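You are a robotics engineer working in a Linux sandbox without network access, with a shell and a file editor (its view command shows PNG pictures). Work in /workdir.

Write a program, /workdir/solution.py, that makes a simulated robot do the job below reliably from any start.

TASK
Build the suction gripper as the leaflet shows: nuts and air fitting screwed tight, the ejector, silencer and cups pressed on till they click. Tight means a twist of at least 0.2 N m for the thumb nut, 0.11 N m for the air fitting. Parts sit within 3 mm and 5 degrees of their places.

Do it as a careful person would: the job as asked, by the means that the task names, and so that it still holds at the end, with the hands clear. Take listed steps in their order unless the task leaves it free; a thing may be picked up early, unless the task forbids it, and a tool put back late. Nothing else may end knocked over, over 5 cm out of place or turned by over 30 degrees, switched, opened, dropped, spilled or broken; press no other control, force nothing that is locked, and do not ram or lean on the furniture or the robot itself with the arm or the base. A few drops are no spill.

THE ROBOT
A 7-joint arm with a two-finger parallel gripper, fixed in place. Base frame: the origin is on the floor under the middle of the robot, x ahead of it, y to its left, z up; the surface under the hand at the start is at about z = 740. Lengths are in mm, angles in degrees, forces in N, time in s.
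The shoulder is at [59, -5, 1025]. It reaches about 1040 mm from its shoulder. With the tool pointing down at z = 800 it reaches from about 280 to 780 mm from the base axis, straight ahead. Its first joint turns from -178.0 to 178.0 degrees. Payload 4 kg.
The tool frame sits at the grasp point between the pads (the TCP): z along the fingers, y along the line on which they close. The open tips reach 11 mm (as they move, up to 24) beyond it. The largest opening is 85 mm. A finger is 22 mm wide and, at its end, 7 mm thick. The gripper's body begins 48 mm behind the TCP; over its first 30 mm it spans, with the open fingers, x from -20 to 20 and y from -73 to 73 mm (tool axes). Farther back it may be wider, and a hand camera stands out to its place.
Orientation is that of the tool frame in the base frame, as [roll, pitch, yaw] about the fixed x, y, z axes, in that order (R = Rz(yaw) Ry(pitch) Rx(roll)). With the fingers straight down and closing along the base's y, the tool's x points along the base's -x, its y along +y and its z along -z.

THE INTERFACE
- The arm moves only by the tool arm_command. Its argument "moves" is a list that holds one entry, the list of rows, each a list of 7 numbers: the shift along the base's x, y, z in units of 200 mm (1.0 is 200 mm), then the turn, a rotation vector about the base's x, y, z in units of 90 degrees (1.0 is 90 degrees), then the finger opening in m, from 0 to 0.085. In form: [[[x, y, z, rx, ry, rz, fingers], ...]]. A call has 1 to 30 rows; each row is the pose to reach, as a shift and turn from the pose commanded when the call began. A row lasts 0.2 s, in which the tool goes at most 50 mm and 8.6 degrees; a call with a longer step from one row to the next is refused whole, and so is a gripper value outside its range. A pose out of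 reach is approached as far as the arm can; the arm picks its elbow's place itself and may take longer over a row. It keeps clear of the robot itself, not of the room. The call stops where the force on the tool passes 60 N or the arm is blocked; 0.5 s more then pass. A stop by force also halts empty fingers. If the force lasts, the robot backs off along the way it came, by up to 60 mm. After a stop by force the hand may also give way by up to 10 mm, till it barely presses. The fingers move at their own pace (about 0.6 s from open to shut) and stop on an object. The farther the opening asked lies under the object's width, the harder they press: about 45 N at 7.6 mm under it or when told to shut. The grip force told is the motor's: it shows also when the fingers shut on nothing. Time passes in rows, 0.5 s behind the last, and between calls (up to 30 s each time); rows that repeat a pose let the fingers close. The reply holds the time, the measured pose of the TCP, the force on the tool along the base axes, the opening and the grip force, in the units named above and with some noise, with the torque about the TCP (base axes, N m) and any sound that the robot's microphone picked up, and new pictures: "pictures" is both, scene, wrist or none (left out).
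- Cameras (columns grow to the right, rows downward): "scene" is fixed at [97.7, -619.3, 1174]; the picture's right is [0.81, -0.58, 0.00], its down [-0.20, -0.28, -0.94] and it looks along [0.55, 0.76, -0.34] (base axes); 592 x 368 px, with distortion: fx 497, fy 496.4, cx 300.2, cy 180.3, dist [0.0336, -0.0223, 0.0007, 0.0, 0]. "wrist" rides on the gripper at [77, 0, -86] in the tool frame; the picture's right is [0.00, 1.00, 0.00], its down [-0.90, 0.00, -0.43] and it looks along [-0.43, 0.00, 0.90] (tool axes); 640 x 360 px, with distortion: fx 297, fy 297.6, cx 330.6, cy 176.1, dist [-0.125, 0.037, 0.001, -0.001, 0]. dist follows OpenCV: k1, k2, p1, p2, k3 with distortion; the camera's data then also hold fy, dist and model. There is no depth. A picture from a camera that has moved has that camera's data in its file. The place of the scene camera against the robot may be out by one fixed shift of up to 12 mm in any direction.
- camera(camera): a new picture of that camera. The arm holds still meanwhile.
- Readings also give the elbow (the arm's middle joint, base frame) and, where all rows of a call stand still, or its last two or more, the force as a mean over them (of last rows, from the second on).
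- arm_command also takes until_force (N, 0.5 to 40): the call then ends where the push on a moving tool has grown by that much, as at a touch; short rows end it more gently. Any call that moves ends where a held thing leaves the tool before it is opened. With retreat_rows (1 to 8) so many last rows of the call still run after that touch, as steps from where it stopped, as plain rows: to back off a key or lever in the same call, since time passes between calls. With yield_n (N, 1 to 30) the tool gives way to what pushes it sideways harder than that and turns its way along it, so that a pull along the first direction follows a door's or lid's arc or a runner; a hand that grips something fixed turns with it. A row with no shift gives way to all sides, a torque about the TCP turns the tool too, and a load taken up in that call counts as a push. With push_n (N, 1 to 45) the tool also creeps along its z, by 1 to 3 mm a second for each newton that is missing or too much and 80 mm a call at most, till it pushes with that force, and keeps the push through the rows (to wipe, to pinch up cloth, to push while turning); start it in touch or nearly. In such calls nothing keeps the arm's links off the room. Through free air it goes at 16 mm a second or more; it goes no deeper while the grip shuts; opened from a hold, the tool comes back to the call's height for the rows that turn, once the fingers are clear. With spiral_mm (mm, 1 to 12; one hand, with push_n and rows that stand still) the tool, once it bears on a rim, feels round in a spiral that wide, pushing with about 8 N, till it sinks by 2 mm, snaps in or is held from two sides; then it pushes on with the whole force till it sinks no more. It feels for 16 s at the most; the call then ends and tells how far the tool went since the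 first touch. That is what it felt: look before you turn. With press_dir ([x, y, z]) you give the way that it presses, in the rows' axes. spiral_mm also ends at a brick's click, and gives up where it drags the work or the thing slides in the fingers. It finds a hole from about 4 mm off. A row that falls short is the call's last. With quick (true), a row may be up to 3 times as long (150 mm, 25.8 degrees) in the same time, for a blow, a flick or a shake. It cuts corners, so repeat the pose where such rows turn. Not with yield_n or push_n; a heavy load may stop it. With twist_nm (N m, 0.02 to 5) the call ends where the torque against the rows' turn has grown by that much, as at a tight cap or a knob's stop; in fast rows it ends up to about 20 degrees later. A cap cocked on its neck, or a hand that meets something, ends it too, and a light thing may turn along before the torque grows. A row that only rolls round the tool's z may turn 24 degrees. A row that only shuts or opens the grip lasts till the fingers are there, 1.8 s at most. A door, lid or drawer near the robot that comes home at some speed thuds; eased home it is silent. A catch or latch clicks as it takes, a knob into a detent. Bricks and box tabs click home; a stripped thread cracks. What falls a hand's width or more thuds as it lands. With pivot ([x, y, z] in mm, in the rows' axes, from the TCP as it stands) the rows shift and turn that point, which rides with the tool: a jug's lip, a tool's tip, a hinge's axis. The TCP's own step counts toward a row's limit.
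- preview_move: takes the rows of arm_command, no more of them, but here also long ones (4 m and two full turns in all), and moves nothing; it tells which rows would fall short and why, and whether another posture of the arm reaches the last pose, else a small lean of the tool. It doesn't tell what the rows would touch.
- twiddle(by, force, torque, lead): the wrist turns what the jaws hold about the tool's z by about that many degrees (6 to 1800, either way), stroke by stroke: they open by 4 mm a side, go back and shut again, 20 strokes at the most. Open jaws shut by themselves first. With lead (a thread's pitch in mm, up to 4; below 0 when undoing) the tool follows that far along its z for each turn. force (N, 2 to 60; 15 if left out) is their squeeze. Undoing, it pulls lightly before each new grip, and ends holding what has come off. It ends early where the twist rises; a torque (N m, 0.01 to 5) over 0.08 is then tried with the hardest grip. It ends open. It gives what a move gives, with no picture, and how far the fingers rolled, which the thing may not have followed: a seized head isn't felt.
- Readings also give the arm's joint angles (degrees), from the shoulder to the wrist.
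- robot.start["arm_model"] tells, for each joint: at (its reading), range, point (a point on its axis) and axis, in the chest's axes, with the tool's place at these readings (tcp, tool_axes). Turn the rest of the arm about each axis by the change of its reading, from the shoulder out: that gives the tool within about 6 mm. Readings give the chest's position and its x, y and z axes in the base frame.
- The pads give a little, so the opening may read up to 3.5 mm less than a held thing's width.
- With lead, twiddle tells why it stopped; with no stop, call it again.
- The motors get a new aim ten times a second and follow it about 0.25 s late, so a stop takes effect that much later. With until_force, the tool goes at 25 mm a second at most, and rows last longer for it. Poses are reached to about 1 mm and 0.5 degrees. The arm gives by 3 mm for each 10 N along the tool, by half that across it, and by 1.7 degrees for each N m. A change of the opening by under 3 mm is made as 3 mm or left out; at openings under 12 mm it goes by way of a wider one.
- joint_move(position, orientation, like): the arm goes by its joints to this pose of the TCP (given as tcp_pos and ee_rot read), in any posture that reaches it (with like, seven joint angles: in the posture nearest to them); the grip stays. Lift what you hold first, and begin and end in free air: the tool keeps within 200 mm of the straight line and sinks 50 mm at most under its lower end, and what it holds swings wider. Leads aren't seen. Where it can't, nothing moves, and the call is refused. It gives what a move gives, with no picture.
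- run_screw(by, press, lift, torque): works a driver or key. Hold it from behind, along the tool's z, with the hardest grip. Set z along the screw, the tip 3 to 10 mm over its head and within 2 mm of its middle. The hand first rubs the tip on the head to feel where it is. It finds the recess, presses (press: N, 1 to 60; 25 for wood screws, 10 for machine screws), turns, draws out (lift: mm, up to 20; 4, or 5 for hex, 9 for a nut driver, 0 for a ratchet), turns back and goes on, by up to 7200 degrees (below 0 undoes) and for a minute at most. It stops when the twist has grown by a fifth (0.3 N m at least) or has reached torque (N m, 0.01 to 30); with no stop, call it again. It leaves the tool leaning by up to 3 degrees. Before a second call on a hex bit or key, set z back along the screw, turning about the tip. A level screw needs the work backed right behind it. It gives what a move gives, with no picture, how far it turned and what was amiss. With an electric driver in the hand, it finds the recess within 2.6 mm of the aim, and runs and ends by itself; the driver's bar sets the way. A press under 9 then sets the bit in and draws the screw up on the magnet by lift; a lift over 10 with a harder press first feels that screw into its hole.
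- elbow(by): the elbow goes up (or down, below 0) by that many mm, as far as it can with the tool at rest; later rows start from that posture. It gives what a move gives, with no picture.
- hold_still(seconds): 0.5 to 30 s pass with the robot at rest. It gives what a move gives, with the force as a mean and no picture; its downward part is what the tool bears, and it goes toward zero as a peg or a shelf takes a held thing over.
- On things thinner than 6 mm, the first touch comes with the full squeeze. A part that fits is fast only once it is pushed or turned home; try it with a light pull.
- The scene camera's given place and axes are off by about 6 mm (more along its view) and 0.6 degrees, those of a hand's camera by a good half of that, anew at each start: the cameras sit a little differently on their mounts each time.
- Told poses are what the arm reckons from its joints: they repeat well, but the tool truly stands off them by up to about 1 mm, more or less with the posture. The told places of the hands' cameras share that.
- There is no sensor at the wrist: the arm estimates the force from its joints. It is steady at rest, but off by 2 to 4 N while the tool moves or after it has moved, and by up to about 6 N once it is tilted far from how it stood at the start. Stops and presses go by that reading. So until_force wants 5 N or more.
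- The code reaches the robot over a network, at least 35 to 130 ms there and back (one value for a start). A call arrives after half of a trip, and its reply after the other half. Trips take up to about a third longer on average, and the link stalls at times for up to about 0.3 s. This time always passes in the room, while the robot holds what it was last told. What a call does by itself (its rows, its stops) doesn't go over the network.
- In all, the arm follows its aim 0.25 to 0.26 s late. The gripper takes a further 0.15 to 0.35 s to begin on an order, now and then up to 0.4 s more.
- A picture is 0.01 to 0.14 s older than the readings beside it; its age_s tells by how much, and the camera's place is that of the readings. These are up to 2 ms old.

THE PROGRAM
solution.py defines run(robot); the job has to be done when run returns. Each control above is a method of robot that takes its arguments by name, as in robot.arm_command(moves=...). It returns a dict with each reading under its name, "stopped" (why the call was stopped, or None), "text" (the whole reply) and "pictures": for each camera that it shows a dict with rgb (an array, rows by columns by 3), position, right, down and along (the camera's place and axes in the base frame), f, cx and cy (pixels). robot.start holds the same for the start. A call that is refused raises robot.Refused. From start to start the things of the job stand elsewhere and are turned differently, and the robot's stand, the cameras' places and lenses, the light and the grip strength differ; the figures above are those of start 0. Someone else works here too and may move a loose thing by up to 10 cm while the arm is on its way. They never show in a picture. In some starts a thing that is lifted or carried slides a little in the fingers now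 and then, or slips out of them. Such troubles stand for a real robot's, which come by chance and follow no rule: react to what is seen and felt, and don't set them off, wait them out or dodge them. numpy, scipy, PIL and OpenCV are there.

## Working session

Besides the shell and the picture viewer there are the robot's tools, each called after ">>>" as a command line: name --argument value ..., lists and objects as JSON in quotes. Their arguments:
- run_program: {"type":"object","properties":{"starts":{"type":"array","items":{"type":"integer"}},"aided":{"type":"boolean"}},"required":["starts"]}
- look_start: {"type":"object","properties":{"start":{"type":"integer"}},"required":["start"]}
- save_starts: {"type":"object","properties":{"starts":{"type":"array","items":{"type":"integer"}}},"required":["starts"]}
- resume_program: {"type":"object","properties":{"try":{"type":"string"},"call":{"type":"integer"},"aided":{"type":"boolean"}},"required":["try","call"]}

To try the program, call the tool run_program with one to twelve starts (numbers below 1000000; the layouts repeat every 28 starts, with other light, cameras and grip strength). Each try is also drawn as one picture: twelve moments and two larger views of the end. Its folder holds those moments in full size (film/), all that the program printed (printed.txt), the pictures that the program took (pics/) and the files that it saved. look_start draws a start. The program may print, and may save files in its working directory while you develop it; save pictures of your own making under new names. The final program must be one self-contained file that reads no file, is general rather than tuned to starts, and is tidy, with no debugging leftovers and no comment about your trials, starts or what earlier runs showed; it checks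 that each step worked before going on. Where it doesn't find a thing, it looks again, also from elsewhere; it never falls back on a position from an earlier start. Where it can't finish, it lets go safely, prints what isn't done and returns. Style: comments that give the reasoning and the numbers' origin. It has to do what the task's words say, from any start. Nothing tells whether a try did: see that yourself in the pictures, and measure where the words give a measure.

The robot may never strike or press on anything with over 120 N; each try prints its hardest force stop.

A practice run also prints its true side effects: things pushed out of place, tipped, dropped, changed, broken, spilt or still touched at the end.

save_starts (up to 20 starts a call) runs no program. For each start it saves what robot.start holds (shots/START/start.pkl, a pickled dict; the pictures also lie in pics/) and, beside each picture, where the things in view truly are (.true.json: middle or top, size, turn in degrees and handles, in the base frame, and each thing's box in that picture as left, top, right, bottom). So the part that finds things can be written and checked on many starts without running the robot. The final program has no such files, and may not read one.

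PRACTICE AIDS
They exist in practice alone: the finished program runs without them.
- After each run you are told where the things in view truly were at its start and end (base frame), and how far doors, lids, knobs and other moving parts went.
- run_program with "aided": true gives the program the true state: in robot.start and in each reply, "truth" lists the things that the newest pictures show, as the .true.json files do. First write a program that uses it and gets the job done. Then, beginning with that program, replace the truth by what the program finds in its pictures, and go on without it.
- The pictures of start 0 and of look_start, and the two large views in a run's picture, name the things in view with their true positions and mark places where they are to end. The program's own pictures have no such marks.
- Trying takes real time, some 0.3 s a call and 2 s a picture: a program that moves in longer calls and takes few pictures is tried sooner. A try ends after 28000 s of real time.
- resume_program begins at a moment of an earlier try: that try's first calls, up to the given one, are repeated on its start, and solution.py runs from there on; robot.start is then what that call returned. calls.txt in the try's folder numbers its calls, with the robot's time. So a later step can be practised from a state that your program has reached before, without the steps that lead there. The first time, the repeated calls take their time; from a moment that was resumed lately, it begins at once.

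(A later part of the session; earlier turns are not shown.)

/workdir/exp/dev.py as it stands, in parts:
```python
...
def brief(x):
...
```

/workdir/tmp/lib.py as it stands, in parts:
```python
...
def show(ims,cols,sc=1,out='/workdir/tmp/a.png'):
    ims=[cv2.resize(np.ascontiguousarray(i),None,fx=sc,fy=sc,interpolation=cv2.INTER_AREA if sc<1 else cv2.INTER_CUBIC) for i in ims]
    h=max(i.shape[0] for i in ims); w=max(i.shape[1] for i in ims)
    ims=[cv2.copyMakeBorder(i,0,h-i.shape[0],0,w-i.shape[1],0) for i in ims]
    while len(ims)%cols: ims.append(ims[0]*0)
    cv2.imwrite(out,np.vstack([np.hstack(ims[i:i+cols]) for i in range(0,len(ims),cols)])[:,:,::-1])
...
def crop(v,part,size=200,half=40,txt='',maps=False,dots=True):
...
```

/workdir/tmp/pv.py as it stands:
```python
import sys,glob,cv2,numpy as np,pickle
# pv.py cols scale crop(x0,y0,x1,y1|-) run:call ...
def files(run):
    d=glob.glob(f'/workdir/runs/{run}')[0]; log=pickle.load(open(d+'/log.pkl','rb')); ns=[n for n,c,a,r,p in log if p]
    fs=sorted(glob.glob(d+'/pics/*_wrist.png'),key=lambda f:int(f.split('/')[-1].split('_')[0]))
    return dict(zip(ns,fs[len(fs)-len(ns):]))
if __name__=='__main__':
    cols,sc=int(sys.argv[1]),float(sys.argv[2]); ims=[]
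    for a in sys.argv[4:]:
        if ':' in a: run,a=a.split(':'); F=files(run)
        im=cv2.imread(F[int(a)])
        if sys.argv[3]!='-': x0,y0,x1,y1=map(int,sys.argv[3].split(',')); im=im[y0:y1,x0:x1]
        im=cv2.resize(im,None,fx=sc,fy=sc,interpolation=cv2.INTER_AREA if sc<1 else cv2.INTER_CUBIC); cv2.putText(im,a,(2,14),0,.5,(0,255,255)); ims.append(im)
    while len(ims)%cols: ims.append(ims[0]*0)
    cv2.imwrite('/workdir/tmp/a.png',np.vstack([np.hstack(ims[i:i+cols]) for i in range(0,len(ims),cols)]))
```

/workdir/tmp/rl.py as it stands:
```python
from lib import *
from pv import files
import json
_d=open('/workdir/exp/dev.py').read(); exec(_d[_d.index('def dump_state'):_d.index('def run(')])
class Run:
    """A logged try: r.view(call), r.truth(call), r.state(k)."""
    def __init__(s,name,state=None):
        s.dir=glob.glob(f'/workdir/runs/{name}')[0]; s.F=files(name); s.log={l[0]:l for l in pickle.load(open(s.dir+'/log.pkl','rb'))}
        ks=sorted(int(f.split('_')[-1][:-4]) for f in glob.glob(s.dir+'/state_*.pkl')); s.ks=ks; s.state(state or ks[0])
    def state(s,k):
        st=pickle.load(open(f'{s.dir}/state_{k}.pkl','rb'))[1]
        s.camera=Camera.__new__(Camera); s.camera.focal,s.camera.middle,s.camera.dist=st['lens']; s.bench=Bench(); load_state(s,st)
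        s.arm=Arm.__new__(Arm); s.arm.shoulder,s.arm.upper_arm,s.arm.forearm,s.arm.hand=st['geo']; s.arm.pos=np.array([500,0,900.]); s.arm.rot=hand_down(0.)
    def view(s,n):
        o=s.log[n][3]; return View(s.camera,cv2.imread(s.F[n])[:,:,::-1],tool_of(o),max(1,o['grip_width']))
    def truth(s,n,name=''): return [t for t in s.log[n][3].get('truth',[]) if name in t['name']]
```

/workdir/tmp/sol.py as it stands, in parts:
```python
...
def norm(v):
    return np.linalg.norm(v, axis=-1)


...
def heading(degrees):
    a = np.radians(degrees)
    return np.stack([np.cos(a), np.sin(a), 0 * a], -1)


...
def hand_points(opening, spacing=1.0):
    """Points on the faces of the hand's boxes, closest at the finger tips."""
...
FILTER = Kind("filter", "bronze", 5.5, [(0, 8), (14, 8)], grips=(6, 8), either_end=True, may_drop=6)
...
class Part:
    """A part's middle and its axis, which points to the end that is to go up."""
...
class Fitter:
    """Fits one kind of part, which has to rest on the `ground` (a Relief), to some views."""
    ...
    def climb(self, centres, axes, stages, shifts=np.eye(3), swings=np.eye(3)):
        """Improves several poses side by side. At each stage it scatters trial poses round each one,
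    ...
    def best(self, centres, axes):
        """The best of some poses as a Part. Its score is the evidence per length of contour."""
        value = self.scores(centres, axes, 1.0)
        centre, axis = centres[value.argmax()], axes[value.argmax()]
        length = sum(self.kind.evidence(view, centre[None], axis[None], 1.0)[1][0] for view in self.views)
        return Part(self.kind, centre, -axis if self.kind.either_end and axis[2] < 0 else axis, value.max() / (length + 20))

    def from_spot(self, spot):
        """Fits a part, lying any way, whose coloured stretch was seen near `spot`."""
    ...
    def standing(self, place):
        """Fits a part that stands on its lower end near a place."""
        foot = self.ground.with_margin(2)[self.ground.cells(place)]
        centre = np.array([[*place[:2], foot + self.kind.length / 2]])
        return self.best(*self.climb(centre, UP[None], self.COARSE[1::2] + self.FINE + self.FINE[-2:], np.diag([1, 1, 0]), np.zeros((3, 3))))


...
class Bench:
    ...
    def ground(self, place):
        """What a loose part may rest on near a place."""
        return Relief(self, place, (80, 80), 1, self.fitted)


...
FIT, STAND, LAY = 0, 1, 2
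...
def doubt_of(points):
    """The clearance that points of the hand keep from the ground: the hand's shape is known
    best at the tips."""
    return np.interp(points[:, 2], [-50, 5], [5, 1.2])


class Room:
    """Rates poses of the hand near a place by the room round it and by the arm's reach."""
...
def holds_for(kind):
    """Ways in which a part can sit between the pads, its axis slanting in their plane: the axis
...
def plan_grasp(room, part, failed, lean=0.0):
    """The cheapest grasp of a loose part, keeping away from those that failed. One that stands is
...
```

>>> run_program --starts '[8,9,16,28,30,32,34,35,38,40,41,42]' --aided true

```text
start 8: the program ran to its end; ended at 1663 s after 549 calls; force stops 0; side effects: none; picture: runs/015_start8/film.png
truly, at the start (base frame, mm): gripper manifold middle [600.0, 153.0, 778.0], turned 1.0 degrees; bronze filter middle [481.0, 316.0, 757.0], turned 97.0 degrees; cup stem middle [385.0, 390.0, 769.0], turned -6.0 degrees; bronze filter middle [661.0, 294.0, 757.0], turned 54.0 degrees; cup stem middle [540.0, 416.0, 779.0], turned 91.0 degrees; bronze filter middle [441.0, 535.0, 747.0], turned -115.0 degrees; cup stem middle [712.0, 295.0, 779.0], turned -83.0 degrees; bronze filter middle [705.0, 394.0, 757.0], turned -36.0 degrees; cup stem middle [558.0, 465.0, 779.0], turned -72.0 degrees; clamp plate middle [444.0, 191.0, 770.0], turned -91.0 degrees; thumb nut middle [661.0, 490.0, 757.0], turned -43.0 degrees; thumb nut middle [593.0, 292.0, 757.0], turned -29.0 degrees; air fitting middle [609.0, 39.0, 761.0], turned 3.0 degrees; ejector cartridge middle [706.0, -16.0, 761.0], turned 73.0 degrees; silencer middle [545.0, 275.0, 761.0], turned 100.0 degrees; suction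 cup middle [613.0, -99.0, 765.0], turned -138.0 degrees
truly, at the end (base frame, mm): gripper manifold middle [601.0, 153.0, 778.0], turned 0.0 degrees; cup stem middle [569.0, 157.0, 807.0], turned -7.0 degrees; cup stem middle [633.0, 105.0, 807.0], turned 146.0 degrees; cup stem middle [569.0, 105.0, 807.0], turned -84.0 degrees; cup stem middle [633.0, 157.0, 807.0], turned -72.0 degrees; clamp plate middle [601.0, 131.0, 804.0], turned 180.0 degrees; thumb nut middle [679.0, 132.0, 805.0], turned -91.0 degrees; thumb nut middle [523.0, 131.0, 805.0], turned -49.0 degrees; air fitting middle [641.0, 195.0, 796.0], turned 156.0 degrees; ejector cartridge middle [561.0, 195.0, 793.0], turned -72.0 degrees; silencer middle [561.0, 195.0, 827.0], turned 128.0 degrees; suction cup middle [633.0, 157.0, 842.0], turned -108.0 degrees; suction cup middle [569.0, 157.0, 842.0], turned -14.0 degrees; suction cup middle [633.0, 105.0, 842.0], turned 74.0 degrees; suction cup middle [569.0, 105.0, 842.0], turned 29.0 degrees; suction gripper kit board middle [559.0, 188.0, 749.0], turned -91.0 degrees
The suction gripper is built.
seats 17 real 2511 #151 the hand met something; #455 does not find its seat

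start 9: the program ran to its end; ended at 1815 s after 594 calls; force stops 0; side effects: none; picture: runs/015_start9/film.png
truly, at the start (base frame, mm): gripper manifold middle [604.0, 130.0, 778.0], turned -90.0 degrees; bronze filter middle [652.0, 450.0, 747.0], turned -82.0 degrees; cup stem middle [716.0, 197.0, 779.0], turned -121.0 degrees; bronze filter middle [698.0, 426.0, 757.0], turned -21.0 degrees; cup stem middle [517.0, 494.0, 749.0], turned 36.0 degrees; bronze filter middle [645.0, 343.0, 757.0], turned 176.0 degrees; cup stem middle [599.0, 465.0, 766.0], turned 3.0 degrees; bronze filter middle [434.0, 392.0, 757.0], turned 72.0 degrees; cup stem middle [710.0, 299.0, 779.0], turned -66.0 degrees; clamp plate middle [399.0, 106.0, 767.0], turned -88.0 degrees; thumb nut middle [512.0, 122.0, 757.0], turned -75.0 degrees; thumb nut middle [516.0, 367.0, 757.0], turned -105.0 degrees; air fitting middle [413.0, -80.0, 761.0], turned -152.0 degrees; ejector cartridge middle [691.0, -144.0, 761.0], turned -34.0 degrees; silencer middle [470.0, -131.0, 762.0], turned -29.0 degrees; suction cup middle [641.0, -136.0, 765.0], turned 26.0 degrees
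truly, at the end (base frame, mm): gripper manifold middle [604.0, 131.0, 778.0], turned -91.0 degrees; cup stem middle [609.0, 163.0, 807.0], turned -122.0 degrees; cup stem middle [557.0, 99.0, 807.0], turned -31.0 degrees; cup stem middle [558.0, 164.0, 807.0], turned 53.0 degrees; clamp plate middle [583.0, 131.0, 804.0], turned -91.0 degrees; thumb nut middle [583.0, 53.0, 805.0], turned -96.0 degrees; thumb nut middle [584.0, 209.0, 805.0], turned -125.0 degrees; air fitting middle [646.0, 90.0, 796.0], turned 167.0 degrees; ejector cartridge middle [647.0, 170.0, 794.0], turned -146.0 degrees; silencer middle [647.0, 170.0, 827.0], turned -165.0 degrees; suction cup middle [609.0, 99.0, 842.0], turned 56.0 degrees; suction cup middle [557.0, 99.0, 842.0], turned -34.0 degrees; suction cup middle [558.0, 164.0, 842.0], turned 28.0 degrees; suction cup middle [609.0, 163.0, 842.0], turned -173.0 degrees; suction gripper kit board middle [558.0, 130.0, 749.0], turned -90.0 degrees; suction gripper leaflet middle [874.0, 54.0, 873.0], turned -89.0 degrees
The suction gripper is built.
seats 17 real 2722 #355 does not find its seat; #560 does not find its seat

start 16: the program ran to its end; ended at 1472 s after 416 calls; force stops 0; side effects: none; picture: runs/015_start16/film.png
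truly, at the start (base frame, mm): gripper manifold middle [743.0, 20.0, 778.0], turned -91.0 degrees; bronze filter middle [750.0, 147.0, 757.0], turned 173.0 degrees; cup stem middle [587.0, 358.0, 769.0], turned -12.0 degrees; bronze filter middle [652.0, 227.0, 757.0], turned 153.0 degrees; cup stem middle [807.0, 167.0, 779.0], turned -168.0 degrees; bronze filter middle [581.0, 148.0, 757.0], turned -177.0 degrees; cup stem middle [769.0, 289.0, 779.0], turned -38.0 degrees; bronze filter middle [622.0, 314.0, 757.0], turned 88.0 degrees; cup stem middle [539.0, 353.0, 769.0], turned 91.0 degrees; clamp plate middle [526.0, 29.0, 770.0], turned -78.0 degrees; thumb nut middle [732.0, 233.0, 757.0], turned -74.0 degrees; thumb nut middle [486.0, 323.0, 753.0], turned -149.0 degrees; air fitting middle [643.0, -136.0, 761.0], turned 11.0 degrees; ejector cartridge middle [797.0, -266.0, 761.0], turned 2.0 degrees; silencer middle [813.0, -191.0, 761.0], turned 162.0 degrees; suction cup middle [573.0, -103.0, 765.0], turned -174.0 degrees
truly, at the end (base frame, mm): gripper manifold middle [707.0, 14.0, 778.0], turned -92.0 degrees; cup stem middle [711.0, -18.0, 807.0], turned -12.0 degrees; cup stem middle [659.0, -16.0, 807.0], turned -168.0 degrees; cup stem middle [661.0, 47.0, 807.0], turned -37.0 degrees; cup stem middle [713.0, 46.0, 807.0], turned 91.0 degrees; clamp plate middle [685.0, 15.0, 804.0], turned -92.0 degrees; thumb nut middle [689.0, 93.0, 805.0], turned -97.0 degrees; thumb nut middle [684.0, -63.0, 805.0], turned 142.0 degrees; air fitting middle [748.0, -27.0, 796.0], turned 177.0 degrees; ejector cartridge middle [751.0, 53.0, 794.0], turned 105.0 degrees; silencer middle [751.0, 53.0, 827.0], turned 173.0 degrees; suction cup middle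 [661.0, 47.0, 842.0], turned -84.0 degrees; suction cup middle [713.0, 46.0, 842.0], turned -102.0 degrees; suction cup middle [659.0, -16.0, 842.0], turned -139.0 degrees; suction cup middle [711.0, -18.0, 842.0], turned 127.0 degrees; suction gripper kit board middle [658.0, 30.0, 749.0], turned -90.0 degrees
The suction gripper is built.
seats 17 real 2094 #268  hold what they should

start 28: the program ran to its end; ended at 1380 s after 386 calls; force stops 0; side effects: none; picture: runs/015_start28/film.png
truly, at the start (base frame, mm): gripper manifold middle [654.0, 30.0, 778.0], turned -90.0 degrees; bronze filter middle [431.0, 300.0, 747.0], turned 100.0 degrees; cup stem middle [651.0, -94.0, 779.0], turned 66.0 degrees; bronze filter middle [693.0, 228.0, 757.0], turned 151.0 degrees; cup stem middle [531.0, -93.0, 779.0], turned -131.0 degrees; bronze filter middle [431.0, 108.0, 747.0], turned -111.0 degrees; cup stem middle [455.0, 255.0, 779.0], turned 21.0 degrees; bronze filter middle [432.0, 149.0, 747.0], turned 57.0 degrees; cup stem middle [577.0, 354.0, 769.0], turned 102.0 degrees; clamp plate middle [493.0, 30.0, 770.0], turned -90.0 degrees; thumb nut middle [705.0, 350.0, 749.0], turned -33.0 degrees; thumb nut middle [477.0, 329.0, 757.0], turned -59.0 degrees; air fitting middle [766.0, -36.0, 761.0], turned -131.0 degrees; ejector cartridge middle [595.0, -126.0, 761.0], turned 65.0 degrees; silencer middle [558.0, -180.0, 765.0], turned -90.0 degrees; suction cup middle [460.0, -181.0, 765.0], turned 164.0 degrees
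truly, at the end (base frame, mm): gripper manifold middle [654.0, 30.0, 778.0], turned -90.0 degrees; cup stem middle [659.0, -2.0, 807.0], turned 66.0 degrees; cup stem middle [608.0, 63.0, 807.0], turned -101.0 degrees; cup stem middle [607.0, -1.0, 807.0], turned 20.0 degrees; cup stem middle [660.0, 63.0, 807.0], turned 102.0 degrees; clamp plate middle [634.0, 31.0, 804.0], turned -90.0 degrees; thumb nut middle [633.0, -47.0, 805.0], turned -22.0 degrees; thumb nut middle [634.0, 109.0, 805.0], turned -81.0 degrees; air fitting middle [696.0, -10.0, 796.0], turned 161.0 degrees; ejector cartridge middle [697.0, 70.0, 794.0], turned 171.0 degrees; silencer middle [697.0, 70.0, 827.0], turned 16.0 degrees; suction cup middle [608.0, 63.0, 842.0], turned -106.0 degrees; suction cup middle [659.0, -2.0, 842.0], turned 61.0 degrees; suction cup middle [660.0, 63.0, 842.0], turned -113.0 degrees; suction cup middle [607.0, -1.0, 842.0], turned -6.0 degrees; suction gripper kit board middle [608.0, 30.0, 749.0], turned -90.0 degrees
The suction gripper is built.
seats 17 real 2083

start 30: the program ran to its end; ended at 1371 s after 389 calls; force stops 0; side effects: none; picture: runs/015_start30/film.png
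truly, at the start (base frame, mm): gripper manifold middle [582.0, 1.0, 778.0], turned -99.0 degrees; bronze filter middle [727.0, 163.0, 750.0], turned 15.0 degrees; cup stem middle [423.0, 365.0, 749.0], turned 38.0 degrees; bronze filter middle [712.0, -34.0, 757.0], turned -149.0 degrees; cup stem middle [478.0, 173.0, 779.0], turned 1.0 degrees; bronze filter middle [704.0, 258.0, 757.0], turned -169.0 degrees; cup stem middle [390.0, 238.0, 779.0], turned 174.0 degrees; bronze filter middle [566.0, 158.0, 757.0], turned 109.0 degrees; cup stem middle [597.0, 271.0, 779.0], turned 99.0 degrees; clamp plate middle [438.0, -17.0, 770.0], turned -89.0 degrees; thumb nut middle [628.0, 190.0, 757.0], turned -160.0 degrees; thumb nut middle [486.0, 313.0, 747.0], turned -44.0 degrees; air fitting middle [564.0, -148.0, 761.0], turned 47.0 degrees; ejector cartridge middle [770.0, -305.0, 751.0], turned 179.0 degrees; silencer middle [465.0, -142.0, 761.0], turned -72.0 degrees; suction cup middle [711.0, -84.0, 765.0], turned 61.0 degrees
truly, at the end (base frame, mm): gripper manifold middle [583.0, 1.0, 778.0], turned -100.0 degrees; cup stem middle [531.0, -22.0, 807.0], turned -20.0 degrees; cup stem middle [542.0, 41.0, 807.0], turned 0.0 degrees; cup stem middle [582.0, -31.0, 807.0], turned 173.0 degrees; cup stem middle [593.0, 32.0, 807.0], turned 98.0 degrees; clamp plate middle [562.0, 6.0, 804.0], turned -100.0 degrees; thumb nut middle [575.0, 82.0, 805.0], turned 180.0 degrees; thumb nut middle [549.0, -72.0, 805.0], turned -66.0 degrees; air fitting middle [617.0, -45.0, 796.0], turned 126.0 degrees; ejector cartridge middle [631.0, 33.0, 793.0], turned -152.0 degrees; silencer middle [631.0, 33.0, 827.0], turned 5.0 degrees; suction cup middle [593.0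, 32.0, 842.0], turned 151.0 degrees; suction cup middle [531.0, -22.0, 842.0], turned -138.0 degrees; suction cup middle [582.0, -31.0, 842.0], turned -72.0 degrees; suction cup middle [542.0, 41.0, 842.0], turned 149.0 degrees; suction gripper kit board middle [553.0, -15.0, 749.0], turned -89.0 degrees
The suction gripper is built.
seats 17 real 2053

start 32: the program ran to its end; ended at 1527 s after 463 calls; force stops 0; side effects: none; picture: runs/015_start32/film.png
truly, at the start (base frame, mm): gripper manifold middle [654.0, 180.0, 778.0], turned -90.0 degrees; bronze filter middle [673.0, 361.0, 757.0], turned 21.0 degrees; cup stem middle [730.0, 506.0, 769.0], turned -76.0 degrees; bronze filter middle [574.0, 391.0, 757.0], turned -180.0 degrees; cup stem middle [561.0, 84.0, 779.0], turned 176.0 degrees; bronze filter middle [565.0, 228.0, 757.0], turned -61.0 degrees; cup stem middle [590.0, 35.0, 779.0], turned -70.0 degrees; bronze filter middle [435.0, 391.0, 747.0], turned 119.0 degrees; cup stem middle [658.0, 468.0, 779.0], turned 78.0 degrees; clamp plate middle [472.0, 194.0, 770.0], turned 91.0 degrees; thumb nut middle [571.0, 465.0, 757.0], turned -62.0 degrees; thumb nut middle [516.0, 478.0, 757.0], turned -48.0 degrees; air fitting middle [426.0, 46.0, 751.0], turned -40.0 degrees; ejector cartridge middle [614.0, -98.0, 761.0], turned 141.0 degrees; silencer middle [715.0, -69.0, 761.0], turned 130.0 degrees; suction cup middle [741.0, 7.0, 765.0], turned -91.0 degrees
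truly, at the end (base frame, mm): gripper manifold middle [654.0, 181.0, 778.0], turned -91.0 degrees; cup stem middle [607.0, 213.0, 807.0], turned -62.0 degrees; cup stem middle [660.0, 213.0, 807.0], turned 176.0 degrees; cup stem middle [607.0, 149.0, 807.0], turned 133.0 degrees; cup stem middle [659.0, 149.0, 807.0], turned 78.0 degrees; clamp plate middle [633.0, 181.0, 804.0], turned -91.0 degrees; thumb nut middle [632.0, 103.0, 805.0], turned -83.0 degrees; thumb nut middle [634.0, 259.0, 805.0], turned -68.0 degrees; air fitting middle [696.0, 140.0, 796.0], turned -40.0 degrees; ejector cartridge middle [697.0, 220.0, 793.0], turned -12.0 degrees; silencer middle [697.0, 220.0, 827.0], turned -8.0 degrees; suction cup middle [659.0, 149.0, 842.0], turned -76.0 degrees; suction cup middle [607.0, 213.0, 842.0], turned 106.0 degrees; suction cup middle [607.0, 149.0, 842.0], turned 103.0 degrees; suction cup middle [660.0, 213.0, 842.0], turned -161.0 degrees; suction gripper kit board middle [608.0, 180.0, 749.0], turned -90.0 degrees
The suction gripper is built.
seats 17 real 2273 #108 s now the measured one

start 34: the program ran to its end; ended at 1648 s after 525 calls; force stops 0; side effects: none; picture: runs/015_start34/film.png
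truly, at the start (base frame, mm): gripper manifold middle [604.0, 80.0, 778.0], turned -90.0 degrees; bronze filter middle [490.0, 269.0, 757.0], turned 14.0 degrees; cup stem middle [793.0, 373.0, 749.0], turned 84.0 degrees; bronze filter middle [718.0, 14.0, 757.0], turned -31.0 degrees; cup stem middle [704.0, 86.0, 779.0], turned 88.0 degrees; bronze filter middle [693.0, 167.0, 757.0], turned -127.0 degrees; cup stem middle [783.0, 286.0, 753.0], turned -90.0 degrees; bronze filter middle [424.0, 399.0, 747.0], turned -6.0 degrees; cup stem middle [409.0, 265.0, 779.0], turned 149.0 degrees; clamp plate middle [443.0, 80.0, 770.0], turned -90.0 degrees; thumb nut middle [383.0, 320.0, 749.0], turned 52.0 degrees; thumb nut middle [517.0, 387.0, 757.0], turned -44.0 degrees; air fitting middle [674.0, -202.0, 761.0], turned -33.0 degrees; ejector cartridge middle [415.0, -167.0, 761.0], turned 59.0 degrees; silencer middle [615.0, -92.0, 761.0], turned 81.0 degrees; suction cup middle [497.0, -65.0, 765.0], turned -91.0 degrees
truly, at the end (base frame, mm): gripper manifold middle [605.0, 81.0, 778.0], turned -90.0 degrees; cup stem middle [557.0, 49.0, 807.0], turned 95.0 degrees; cup stem middle [609.0, 113.0, 807.0], turned 88.0 degrees; cup stem middle [558.0, 113.0, 807.0], turned -138.0 degrees; cup stem middle [609.0, 49.0, 807.0], turned 149.0 degrees; clamp plate middle [584.0, 81.0, 804.0], turned -90.0 degrees; thumb nut middle [583.0, 3.0, 805.0], turned 31.0 degrees; thumb nut middle [584.0, 159.0, 805.0], turned -66.0 degrees; air fitting middle [646.0, 40.0, 796.0], turned 144.0 degrees; ejector cartridge middle [647.0, 120.0, 794.0], turned 167.0 degrees; silencer middle [647.0, 120.0, 827.0], turned 169.0 degrees; suction cup middle [557.0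, 49.0, 842.0], turned -145.0 degrees; suction cup middle [609.0, 49.0, 842.0], turned 72.0 degrees; suction cup middle [558.0, 113.0, 842.0], turned -23.0 degrees; suction cup middle [609.0, 113.0, 842.0], turned -145.0 degrees; suction gripper kit board middle [558.0, 80.0, 749.0], turned -90.0 degrees
The suction gripper is built.
seats 17 real 2522 #490 does not find its seat

start 35: the program ran to its end; ended at 1746 s after 546 calls; force stops 0; side effects: none; picture: runs/015_start35/film.png
truly, at the start (base frame, mm): gripper manifold middle [654.0, -20.0, 778.0], turned -90.0 degrees; bronze filter middle [527.0, 332.0, 747.0], turned -61.0 degrees; cup stem middle [668.0, 157.0, 779.0], turned 94.0 degrees; bronze filter middle [605.0, 243.0, 757.0], turned 64.0 degrees; cup stem middle [468.0, 234.0, 779.0], turned 91.0 degrees; bronze filter middle [563.0, 251.0, 757.0], turned 66.0 degrees; cup stem middle [743.0, 266.0, 779.0], turned -58.0 degrees; bronze filter middle [528.0, 95.0, 757.0], turned -104.0 degrees; cup stem middle [620.0, 195.0, 779.0], turned 143.0 degrees; clamp plate middle [493.0, -20.0, 770.0], turned -90.0 degrees; thumb nut middle [649.0, 305.0, 754.0], turned 0.0 degrees; thumb nut middle [477.0, 289.0, 757.0], turned -20.0 degrees; air fitting middle [793.0, -260.0, 751.0], turned 79.0 degrees; ejector cartridge middle [484.0, -170.0, 761.0], turned -92.0 degrees; silencer middle [563.0, 91.0, 761.0], turned 174.0 degrees; suction cup middle [755.0, 63.0, 765.0], turned -48.0 degrees
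truly, at the end (base frame, mm): gripper manifold middle [654.0, -20.0, 778.0], turned -91.0 degrees; cup stem middle [659.0, 12.0, 807.0], turned 94.0 degrees; cup stem middle [607.0, 13.0, 807.0], turned 115.0 degrees; cup stem middle [606.0, -51.0, 807.0], turned -83.0 degrees; cup stem middle [658.0, -52.0, 807.0], turned 142.0 degrees; clamp plate middle [633.0, -19.0, 804.0], turned -91.0 degrees; thumb nut middle [632.0, -98.0, 805.0], turned -171.0 degrees; thumb nut middle [634.0, 58.0, 805.0], turned -42.0 degrees; air fitting middle [695.0, -61.0, 796.0], turned -132.0 degrees; ejector cartridge middle [696.0, 19.0, 793.0], turned 25.0 degrees; silencer middle [696.0, 19.0, 827.0], turned -132.0 degrees; suction cup middle [607.0, 13.0, 842.0], turned -48.0 degrees; suction cup middle [658.0, -52.0, 842.0], turned -155.0 degrees; suction cup middle [606.0, -51.0, 842.0], turned 58.0 degrees; suction cup middle [659.0, 12.0, 842.0], turned -119.0 degrees; suction gripper kit board middle [608.0, -20.0, 749.0], turned -90.0 degrees
The suction gripper is built.
seats 17 real 2634 #42  hold what they should; #160 the hand met something; #425 does not find its seat

start 38: the program ran to its end; ended at 1402 s after 391 calls; force stops 0; side effects: none; picture: runs/015_start38/film.png
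truly, at the start (base frame, mm): gripper manifold middle [604.0, 80.0, 778.0], turned -90.0 degrees; bronze filter middle [409.0, 202.0, 757.0], turned 36.0 degrees; cup stem middle [454.0, 378.0, 779.0], turned 115.0 degrees; bronze filter middle [682.0, 327.0, 757.0], turned -30.0 degrees; cup stem middle [381.0, 325.0, 769.0], turned 85.0 degrees; bronze filter middle [594.0, 363.0, 757.0], turned 88.0 degrees; cup stem middle [668.0, 413.0, 768.0], turned 10.0 degrees; bronze filter middle [402.0, 362.0, 757.0], turned 167.0 degrees; cup stem middle [475.0, 303.0, 779.0], turned -149.0 degrees; clamp plate middle [443.0, 80.0, 770.0], turned -90.0 degrees; thumb nut middle [507.0, 362.0, 757.0], turned -123.0 degrees; thumb nut middle [711.0, 150.0, 757.0], turned -124.0 degrees; air fitting middle [682.0, -170.0, 761.0], turned 28.0 degrees; ejector cartridge middle [766.0, -74.0, 751.0], turned 177.0 degrees; silencer middle [714.0, -117.0, 761.0], turned 123.0 degrees; suction cup middle [478.0, -138.0, 765.0], turned 178.0 degrees
truly, at the end (base frame, mm): gripper manifold middle [604.0, 80.0, 778.0], turned -91.0 degrees; cup stem middle [610.0, 112.0, 807.0], turned 84.0 degrees; cup stem middle [557.0, 49.0, 807.0], turned -119.0 degrees; cup stem middle [558.0, 112.0, 807.0], turned -140.0 degrees; clamp plate middle [584.0, 81.0, 804.0], turned -90.0 degrees; thumb nut middle [584.0, 158.0, 805.0], turned -146.0 degrees; thumb nut middle [582.0, 2.0, 805.0], turned -146.0 degrees; air fitting middle [646.0, 40.0, 796.0], turned -7.0 degrees; ejector cartridge middle [647.0, 120.0, 793.0], turned 112.0 degrees; silencer middle [647.0, 120.0, 827.0], turned -163.0 degrees; suction cup middle [610.0, 112.0, 842.0], turned -61.0 degrees; suction cup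 middle [609.0, 48.0, 842.0], turned -24.0 degrees; suction cup middle [558.0, 112.0, 842.0], turned 104.0 degrees; suction cup middle [557.0, 49.0, 842.0], turned -59.0 degrees; suction gripper kit board middle [558.0, 80.0, 749.0], turned -90.0 degrees
The suction gripper is built.
seats 17 real 2084 #45 s now the measured one; #214 s now the measured one

start 40: the program ran to its end; ended at 2303 s after 893 calls; force stops 0; side effects: none; picture: runs/015_start40/film.png
truly, at the start (base frame, mm): gripper manifold middle [554.0, 130.0, 778.0], turned -90.0 degrees; bronze filter middle [660.0, 388.0, 757.0], turned 175.0 degrees; cup stem middle [530.0, 4.0, 779.0], turned 148.0 degrees; bronze filter middle [563.0, 453.0, 748.0], turned -180.0 degrees; cup stem middle [346.0, 409.0, 779.0], turned -10.0 degrees; bronze filter middle [420.0, 452.0, 747.0], turned -48.0 degrees; cup stem middle [497.0, 494.0, 749.0], turned 22.0 degrees; bronze filter middle [328.0, 307.0, 748.0], turned -90.0 degrees; cup stem middle [472.0, 335.0, 779.0], turned -6.0 degrees; clamp plate middle [393.0, 130.0, 770.0], turned -90.0 degrees; thumb nut middle [569.0, 363.0, 757.0], turned 104.0 degrees; thumb nut middle [662.0, 307.0, 757.0], turned 159.0 degrees; air fitting middle [466.0, 125.0, 761.0], turned 51.0 degrees; ejector cartridge middle [663.0, 133.0, 761.0], turned 138.0 degrees; silencer middle [310.0, -9.0, 752.0], turned -150.0 degrees; suction cup middle [384.0, -62.0, 765.0], turned -52.0 degrees
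truly, at the end (base frame, mm): gripper manifold middle [554.0, 130.0, 778.0], turned -90.0 degrees; cup stem middle [488.0, 366.0, 779.0], turned 1.0 degrees; bronze filter middle [507.0, 98.0, 771.0], turned -131.0 degrees; cup stem middle [559.0, 98.0, 807.0], turned -10.0 degrees; cup stem middle [497.0, 494.0, 749.0], turned 22.0 degrees; bronze filter middle [507.0, 162.0, 792.0], turned 4.0 degrees; cup stem middle [559.0, 162.0, 807.0], turned -6.0 degrees; clamp plate middle [393.0, 130.0, 770.0], turned -90.0 degrees; thumb nut middle [569.0, 363.0, 757.0], turned 104.0 degrees; thumb nut middle [662.0, 307.0, 757.0], turned 159.0 degrees; air fitting middle [468.0, 125.0, 761.0], turned -9.0 degrees; ejector cartridge middle [665.0, 135.0, 761.0], turned 45.0 degrees; silencer middle [310.0, -9.0, 752.0], turned -150.0 degrees; suction cup middle [384.0, -62.0, 765.0], turned -52.0 degrees; suction cup middle [380.0, -124.0, 765.0], turned 95.0 degrees; suction cup middle [628.0, -146.0, 765.0], turned 127.0 degrees
Not finished, as there were too many mishaps. Not fitted: stem, stem, thumb nut, thumb nut, air fitting, ejector, silencer, cup, cup, cup, cup, plate.
seats 6 real 2723 #162 does not find its seat; #185 does not find its seat; #208 does not find its seat; #231 does not find its seat; #254 does not find its seat; #277 does not find its seat; #300 does not find its seat; #323 does not find its seat; #346 does not find its seat; #369 does not find its seat; #392 does

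start 41: the program ran to its end; ended at 1455 s after 410 calls; force stops 0; side effects: none; picture: runs/015_start41/film.png
truly, at the start (base frame, mm): gripper manifold middle [626.0, 86.0, 778.0], turned 100.0 degrees; bronze filter middle [621.0, 321.0, 757.0], turned 53.0 degrees; cup stem middle [521.0, 105.0, 779.0], turned -16.0 degrees; bronze filter middle [505.0, 167.0, 757.0], turned -141.0 degrees; cup stem middle [701.0, 348.0, 779.0], turned 127.0 degrees; bronze filter middle [513.0, 64.0, 757.0], turned 90.0 degrees; cup stem middle [575.0, 301.0, 779.0], turned 53.0 degrees; bronze filter middle [625.0, 363.0, 757.0], turned -56.0 degrees; cup stem middle [378.0, 77.0, 769.0], turned -11.0 degrees; clamp plate middle [443.0, 80.0, 770.0], turned -90.0 degrees; thumb nut middle [418.0, 376.0, 757.0], turned 16.0 degrees; thumb nut middle [386.0, 200.0, 752.0], turned 175.0 degrees; air fitting middle [371.0, -10.0, 751.0], turned 126.0 degrees; ejector cartridge middle [423.0, -82.0, 761.0], turned -43.0 degrees; silencer middle [659.0, -207.0, 761.0], turned -68.0 degrees; suction cup middle [530.0, -77.0, 765.0], turned 150.0 degrees
truly, at the end (base frame, mm): gripper manifold middle [628.0, 85.0, 778.0], turned 100.0 degrees; cup stem middle [629.0, 53.0, 807.0], turned -16.0 degrees; cup stem middle [669.0, 125.0, 807.0], turned 128.0 degrees; cup stem middle [617.0, 116.0, 807.0], turned 54.0 degrees; cup stem middle [680.0, 62.0, 807.0], turned -11.0 degrees; clamp plate middle [649.0, 89.0, 804.0], turned 100.0 degrees; thumb nut middle [662.0, 12.0, 805.0], turned -6.0 degrees; thumb nut middle [635.0, 166.0, 805.0], turned 130.0 degrees; air fitting middle [579.0, 117.0, 796.0], turned -144.0 degrees; ejector cartridge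 middle [594.0, 39.0, 794.0], turned -168.0 degrees; silencer middle [594.0, 39.0, 827.0], turned 49.0 degrees; suction cup middle [669.0, 125.0, 842.0], turned -135.0 degrees; suction cup middle [680.0, 62.0, 842.0], turned 101.0 degrees; suction cup middle [629.0, 53.0, 842.0], turned -57.0 degrees; suction cup middle [617.0, 116.0, 842.0], turned 139.0 degrees; suction gripper kit board middle [558.0, 80.0, 749.0], turned -90.0 degrees
The suction gripper is built.
seats 17 real 2224 #291 the hand met something

start 42: the program ran to its end; ended at 1650 s after 523 calls; force stops 0; side effects: none; picture: runs/015_start42/film.png
truly, at the start (base frame, mm): gripper manifold middle [604.0, 180.0, 778.0], turned -90.0 degrees; bronze filter middle [590.0, 452.0, 757.0], turned -23.0 degrees; cup stem middle [522.0, 304.0, 779.0], turned -158.0 degrees; bronze filter middle [689.0, 405.0, 757.0], turned -170.0 degrees; cup stem middle [477.0, 554.0, 749.0], turned -165.0 degrees; bronze filter middle [525.0, 449.0, 757.0], turned -60.0 degrees; cup stem middle [563.0, 396.0, 779.0], turned -11.0 degrees; bronze filter middle [398.0, 374.0, 757.0], turned 32.0 degrees; cup stem middle [531.0, 549.0, 749.0], turned 175.0 degrees; clamp plate middle [420.0, 200.0, 770.0], turned 85.0 degrees; thumb nut middle [698.0, 270.0, 757.0], turned -38.0 degrees; thumb nut middle [653.0, 451.0, 757.0], turned -165.0 degrees; air fitting middle [432.0, -20.0, 761.0], turned 4.0 degrees; ejector cartridge middle [449.0, 52.0, 761.0], turned 11.0 degrees; silencer middle [838.0, -69.0, 752.0], turned 169.0 degrees; suction cup middle [719.0, 223.0, 765.0], turned 91.0 degrees
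truly, at the end (base frame, mm): gripper manifold middle [605.0, 179.0, 778.0], turned -91.0 degrees; cup stem middle [609.0, 147.0, 807.0], turned -159.0 degrees; cup stem middle [557.0, 148.0, 807.0], turned 154.0 degrees; cup stem middle [610.0, 211.0, 807.0], turned -12.0 degrees; cup stem middle [558.0, 212.0, 807.0], turned -85.0 degrees; clamp plate middle [584.0, 180.0, 804.0], turned -91.0 degrees; thumb nut middle [585.0, 257.0, 805.0], turned -60.0 degrees; thumb nut middle [582.0, 101.0, 805.0], turned 174.0 degrees; air fitting middle [646.0, 138.0, 796.0], turned 142.0 degrees; ejector cartridge middle [647.0, 218.0, 794.0], turned 12.0 degrees; silencer middle [647.0, 218.0, 827.0], turned -17.0 degrees; suction cup middle [557.0, 148.0, 842.0], turned 90.0 degrees; suction cup middle [558.0, 212.0, 842.0], turned -168.0 degrees; suction cup middle [609.0, 147.0, 842.0], turned 98.0 degrees; suction cup middle [610.0, 211.0, 842.0], turned 54.0 degrees; suction gripper kit board middle [558.0, 180.0, 749.0], turned -90.0 degrees
The suction gripper is built.
seats 17 real 2358 #303 does not find its seat
```

```bash
cd /workdir; grep -n "=== STEP" runs/015_start40/log.txt | head -10 | cut -c1-80; awk '/=== STEP 3 /{p=1} /=== STEP 4 /{print; exit} p' runs/015_start40/log.txt | tail -n 14 | cut -c1-170; awk '/=== STEP 8 /{p=1} /=== STEP 9 /{print; exit} p' runs/015_start40/log.txt | grep "found\|filt" | cut -c1-800
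```

```text
1:=== STEP 0 take_stock
45:=== STEP 1 fit filter (-32, 4.5)
74: [filt 0.67]=== STEP 2 fit filter (32, 4.5)
102: [filt 0.64]=== STEP 3 fit filter (-32, -47.5)
169: [filt 0.60]=== STEP 4 fit filter (32, -47.5)
239: [filt 0.68]=== STEP 5 fit stem (-32, 4.5)
269: [stem 1.00]=== STEP 6 fit stem (32, 4.5)
298: [stem 1.00]=== STEP 7 fit stem (-32, -47.5)
326:=== STEP 8 clear_up
349:=== STEP 9 fit stem (-32, -47.5)
  #78 t210.4 arm_c 5 {'until_force': 9} [470.1 -49.1 785.8] F [-0.3  0.   1.6] w28.8 g0.0    
  #79 t212.1 arm_c 5 {'until_force': 8} [470.3 -48.7 779.7] F [-0.7  0.1  1.1] w28.8 g0.0    
  #80 t213.3 arm_c 1  [470.2 -48.7 779.8] F [-0.6  0.3  0.4] w15.4 g31.9    
  #81 t214.5 arm_c 3  [470.4 -48.6 791.5] F [ 0.2  0.6 -2.9] w15.4 g32.1    
> hover filter (-32, -47.5)
 #82 t217.5 arm_c 10  [506.8 160.7 827.4] F [ 0.  -1.  -1.4] w15.4 g32.4  PIC  
 slab [95.  63.1] 1 [554.  129.4 787.6] yaw-89.94 tilt0.0 share0.57
< hover ([506.5 161.6 817.6],.)
> enter [506.5 161.6 817.6] (3,5) False
 #83 t218.5 arm_c 2  [506.4 162.  827.3] F [ 0.3 -1.3 -1.2] w15.4 g32.0    
 #84 t221.9 arm_c 14 {'until_force': 6} [507.  160.7 814.3] F [-0.1 -2.   2.2] w15.4 g32.2    
#85 t223.1 arm_c 1  [506.3 161.9 813.2] F [-0.1 -1.3  1.3] w29.1 g0.2    
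#86 t225.0 arm_c 6  [507.1 161.3 858.4] F [-1.8 -0.3 -3.4] w29.1 g0.0  PIC  
 [filt 0.60]=== STEP 4 fit filter (32, -47.5)
 found 3s <air fitting [467.9 124.1 760.4] ax[-18 -98  -2] s0.22> | gone ejector air fitting
 [cup 0.00] [cup nan] [cup 0.00] [cup 0.00] [cup 0.00] [cup 0.00] [cup 0.00] [cup 0.00] [cup 0.00] [cup 0.00] [cup 0.00] [cup 0.00] [sile 0.33] [sile 0.47] [sile 0.07] [ejec 0.00] [ejec 0.00] [ejec 0.00] [air  0.00] [air  0.00] [air  0.00] [thum 0.00] [thum 0.00] [thum 0.00] [thum 0.00] [thum 0.00] [thum 0.00] [stem 0.00] [stem 0.00] [stem 0.00] [stem 0.00] [stem 0.00] [stem 0.00] [stem 1.00] [stem 1.00] [stem 1.00] [stem 1.00] [stem 1.00] [stem 0.50] [filt 0.85] [filt 0.32] [filt 0.65] [filt 0.54] [filt 0.43] [filt 0.90]> inspect [488.3 364.6 778.7] 330
 found 2s <thumb nut [569.2 362.2 756.4] ax[  0   0 100] s0.36> <stem [488.1 364.4 778.4] ax[  0   0 100] s0.37> <stem [499.6 494.3 748.6] ax[-19  97 -16] s0.12> | gone thumb nut stem stem
```

```bash
cd /workdir; python3 tmp/st.py '015_start[0-35-9]*' '015_start4[12]' | grep -v "^show \(cup\|ejec\|sile\|stem\|thum\)\|depth fit_plate\|^turn" | sed 's/\([0-9]\.[0-9]\) \(\([0-9]\.[0-9] \)\)*/\1 /g' | cut -c1-900
```

```text
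depth air fitting: 2.1 2.4
depth cup: 7.3 1.7/0.9/0.0/7.6 1.7/0.4/3.6/8.0 1.4/0.9/0.0/1.8/1.9/2.5/2.0/2.9/7.6 -0.5/-0.5/-0.4/-0.1/-0.3/-0.3/-0.2/-0.3/-0.2/-0.3/-0.3/-0.4/-0.2/-0.2/-0.3/-0.5/1.5/1.6 1.8/1.6/0.9/-0.1/7.6 1.4/0.4/1.4/-0.3/1.3/7.2 0.1/7.7 1.9/1.3/7.8 0.0/-0.1/0.1/-0.1/0.0/0.2/0.0/1.3/1.5/1.5/1.5/1.7/1.8/1.5/1.9/2.0/1.7/1.7 -0.1/-0.1/-0.1/-0.1/-0.2/0.0/-0.2/-0.3/-0.1/0.1/1.5/1.3/1.6/1.6/1.7/7.8 0.6/0.5/0.6/0.8/0.6/0.5/0.5/0.4/0.7/0.4/0.5/0.8/0.5/0.5/1.5/1.0/0.5/1.7 7.3
depth ejector: 7.1 3.5/2.7/7.2 2.5/1.6/1.4/2.1/1.8/1.8/2.9/2.1/2.2/2.1/2.1/2.3/1.9/1.7/1.5/0.8/2.2/2.0 3.1/1.2/7.1
depth filter: 4.7 4.9
depth silencer: 7.7 2.4/2.6/2.2/7.9 2.2/2.0/1.3/7.3 2.5/1.7/1.3/7.9 2.7/2.4/2.1/2.5/2.9/3.1/1.9/1.8/3.1/2.0/2.0/1.7/1.8/1.7/1.3/1.9/1.9/2.5 7.7
depth stem: 9.3 9.7
depth thumb nut: 0.9 0.4/-0.6/-1.7/0.3/-0.6/-0.4/-1.0/-0.6/-0.6/-1.2/-2.5/-2.0/-1.8/-3.1/-1.6/-1.8/-2.5/-2.7 1.5
show filt: .67 .57 .68 .66 .64 .70 .66 .64 .62 .67 .67 .67 .68 .65 .66 .47 .78 .72 .67 .65 .37 .65 .65 .64 .58 .64 .58 .63 .64 .61 .60 .60 .63 .60 .63 .60 .71 .56 .57 .60 .66 .61 .64 .63
snap cup: 18 18 18 18 18 18 18 18 18 22 18 18 18 22 18 18 18 18 18 22 22 18 14 18 18 22 18 18 18 18 22 18 18 18 18 18 18 18 18 18 18 22 22 22
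snap ejector: 22 26 22 22 22 18 26 34 22 22 30
snap silencer: 18 18 18 18 18 18 18 22 18 18 22
```

```bash
cd /workdir; grep PIC runs/015_start40/log.txt | awk '{print $1}' | tr '\n' ' ' | cut -c1-400; python3 tmp/pv.py 3 2 220,90,440,270 015_start40:82 86 105; sed -n '102,169p' runs/015_start40/log.txt | grep "take\|put_down" | cut -c1-170
```

```text
#3 #4 #5 #6 #7 #12 #13 #14 #15 #16 #17 #18 #19 #20 #21 #22 #23 #24 #25 #26 #32 #36 #37 #38 #39 #45 #49 #50 #51 #52 #62 #63 #64 #74 #75 #76 #82 #86 #87 #88 #89 #99 #100 #101 #113 #114 #115 #121 #125 #126 #127 #128 #134 #138 #139 #140 #141 #147 #151 #152 #153 #154 #160 #169 #170 #171 #172 #173 #174 #175 #176 #177 #183 #192 #193 #194 #195 #196 #197 #198 #199 #200 #206 #215 #216 #217 #218 #219 #220 #2
 > take <filter [329.3 306.4 747.3] ax[100   1   1] s0.44> <G2 [325.1 306.4 765.5] lean0 yaw1 w16/29 c24.7 d0.0>
 > put_down
  < plan_put_down <G2 [466.7 -46.9 776.1] lean0 yaw-30 w16/28 c2.5 d0.0>
 < put_down [470.1 -48.8 756.9]
 > take <filter [469.7 -48.9 757.5] ax[-89  45   2] s0.44> <G2 [471.8 -49.9 775.7] lean1 yaw-27 w16/29 c24.0 d0.0>
 > put_down
  < plan_put_down <G2 [470.8 -46.2 775.8] lean0 yaw75 w16/28 c1.0 d0.0>
 < put_down [470.4 -49.  757.5]
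 > take <filter [470.2 -49.  756.7] ax[  0   0 100] s0.38> <G0 [470.2 -49.  780. ] lean0 yaw-105 w16/29 c0.0 d0.0>Traceback (most recent call last):
  File "/workdir/tmp/pv.py", line 11, in <module>
    im=cv2.imread(F[int(a)])
                  ~^^^^^^^^
KeyError: 105
```

```bash
cd /workdir/tmp; cat > t2.py <<'E'
from rl import *
r=Run('015_start40',3); b=r.bench; ims=[]
for ns,spot in (((62,63,64),[469.7,-48.9,758]),((74,75,76),[470.2,-49,758])):
    V=[r.view(n) for n in ns]; spot=np.array(spot); print([ (t['centre'],t.get('size')) for t in r.truth(ns[1],'filter') if norm(np.array(t['centre'])-spot)<20])
    F=Fitter(FILTER,V,b.ground(spot)); s=F.standing(spot); 
    ax=heading(np.arange(0,180,15.)); l=F.best(*F.climb(np.array([spot]*12),ax,F.COARSE[3:]+F.FINE))
    print(brief(s),brief(l),brief(F.from_spot(spot)))
    ims+=[crop(v,l,160,20,dots=False) for v in V]+[crop(V[1],l,160,20),crop(V[1],s,160,20),crop(V[1],s,160,20,maps=True,dots=False)]
show(ims,6)
p=Part(FILTER,[469.7,-48.9,757.5],[-89,45,2]); import sol
H=holds_for(FILTER); m=H[4]==STAND; sol.holds_for=lambda k:[h[m] for h in H]
b.loose=[q for q in b.loose if norm(q.centre-[329,306,747])>9]
for z in (757.5,758,759): p.centre[2]=z; g=plan_grasp(Room(r.arm,b,p.centre),p,[]); print(brief(g))
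E
python3 t2.py
```

```text
[([470.0, -48.0, 758.0], [16.0, 16.0, 14.0])]
<filter [470.14 -48.29 756.7 ] ax[  0   0 100] s0.27> <filter [469.62 -48.83 757.57] ax[-89  46   3] s0.44> <filter [469.72 -48.89 757.44] ax[-89  46   1] s0.44>
[([471.0, -48.0, 758.0], [16.0, 16.0, 14.0])]
<filter [470.17 -49.02 756.7 ] ax[  0   0 100] s0.38> <filter [470.12 -49.01 757.11] ax[-22 -97   5] s0.43> <filter [470.2  -48.98 756.7 ] ax[  0   0 100] s0.38>
None
None
None
```

View /workdir/tmp/a.png

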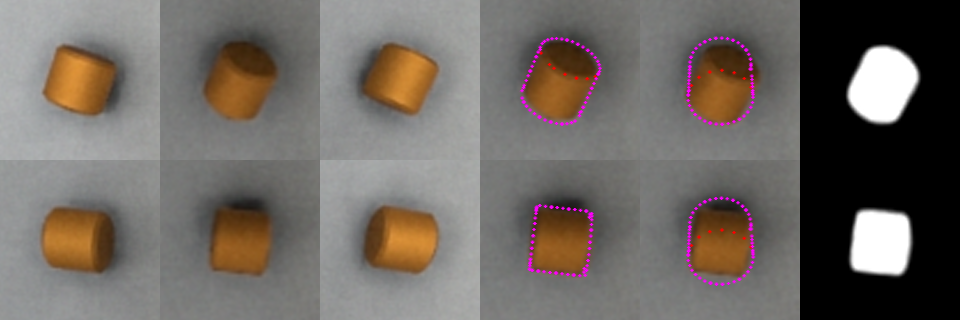

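```bash
cd /workdir; grep -h "> take <\(filter\|thumb\)" runs/01[45]_*/log.txt | grep -v "ax\[  0   0 100\]" | sed 's/  */ /g; s/> take//; s/\.[0-9]\([] ]\)/\1/g' | cut -c1-130; cd tmp; cat > t3.py <<'E'
from lib import *
axes,centres,widths,costs,pur,drops=holds_for(FILTER)
sl=np.round(np.degrees(np.arctan2(axes[:,0],-axes[:,2]))).astype(int)
sides=np.cross(axes,[0,1,0])*-np.sign(axes[:,:1]+1e-9)
for s in (-60,-50,-40,40,50,60,70):
    m=np.flatnonzero((sl==s)&(pur==STAND)); out=[]
    for k in m:
        P=hand_points(widths[k]); cl=np.min((P-centres[k])@sides[k]-doubt_of(P))+8
        P=hand_points(widths[k]+13); cl=min(cl,np.min((P-centres[k])@sides[k]-doubt_of(P))+8)
        out.append((round(cl,1),round(costs[k],1),round(drops[k],1)))
    print(s,sorted(out)[::-1][:5])
E
python3 t3.py
```

```text
  <thumb nut [435 182 752] ax[-76 -1 65] s0.36> <G1 [423 184 770] lean14 yaw11 w27/40 c15 d0.0>
  <filter [449 365. 747] ax[-88 47 7] s0.47> <G1 [438 371 765] lean46 yaw152 w16/29 c18 d6.0>
  <thumb nut [485 323 753. ] ax[-79 -2 62] s0.36> <G1 [473 324 770] lean16 yaw12 w27/40 c15 d0.0>
  <thumb nut [436 297 753] ax[ 7 67 74] s0.36> <G1 [436 309 770] lean15 yaw72 w27/40 c14 d0.0>
  <thumb nut [485 323 753] ax[-79 0 61] s0.37> <G1 [475. 323 773] lean12 yaw-0 w27/40 c15 d0.0>
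  <thumb nut [704 350 751] ax[ 0 37 93] s0.48> <G1 [704 346 771] lean28 yaw89 w27/40 c16 d1.2>
  <filter [727 163 750] ax[69 0 72] s0.55> <G1 [731 163 771] lean6 yaw-0 w16/29 c14 d1.2>
  <thumb nut [381 319 750] ax[-37 1 93] s0.51> <G1 [376 319 771] lean8 yaw-1 w27/40 c14 d0.0>
  <thumb nut [648 304 753] ax[ 2 100 0] s0.29> <G2 [648 305 767] lean10 yaw-91 w27/40 c24 d0.0>
  <thumb nut [623 216 763] ax[-29 96 2] s0.30> <G1 [619 229. 779. ] lean29 yaw107 w27/40 c14 d2.9>
  <filter [329 306 747] ax[100 1 1] s0.44> <G2 [325 306 765] lean0 yaw1 w16/29 c24 d0.0>
  <filter [469 -48 757] ax[-89 45 2] s0.44> <G2 [471 -49 775] lean1 yaw-27 w16/29 c24 d0.0>
  <filter [563 450 747] ax[ 1 -100 3] s0.48> <G2 [563 447 768] lean18 yaw90 w16/29 c26 d0.0>
  <filter [434 383 756] ax[-99 2 15] s0.40> <G1 [426 383 777] lean21 yaw179 w16/29 c18 d5.3>
  <thumb nut [385 200 752] ax[-80 -1 60] s0.34> <G1 [372 202 772. ] lean17 yaw11 w27/40 c16 d0.0>
-60 []
-50 [(-4.1, 19.6, 5.5), (-5.4, 19.0, 4.0), (-6.7, 18.4, 2.4), (-6.9, 17.1, 5.2), (-8.0, 18.4, 0.9)]
-40 [(3.0, 20.6, 5.7), (1.4, 19.1, 4.4), (0.2, 17.6, 6.0), (-0.1, 18.2, 3.2), (-1.4, 16.7, 4.7)]
40 [(-2.0, 20.6, 5.7), (-3.5, 19.1, 4.4), (-4.8, 17.6, 6.0), (-5.1, 18.2, 3.2), (-6.3, 16.7, 4.7)]
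50 [(1.0, 19.4, 4.8), (-0.3, 18.7, 3.2), (-1.6, 18.1, 1.7), (-1.8, 16.8, 4.5), (-2.8, 17.5, 0.2)]
60 [(1.3, 20.6, 4.3), (0.3, 19.9, 2.6), (-0.4, 18.0, 5.3), (-0.7, 19.3, 0.9), (-1.4, 17.2, 3.6)]
70 []
```

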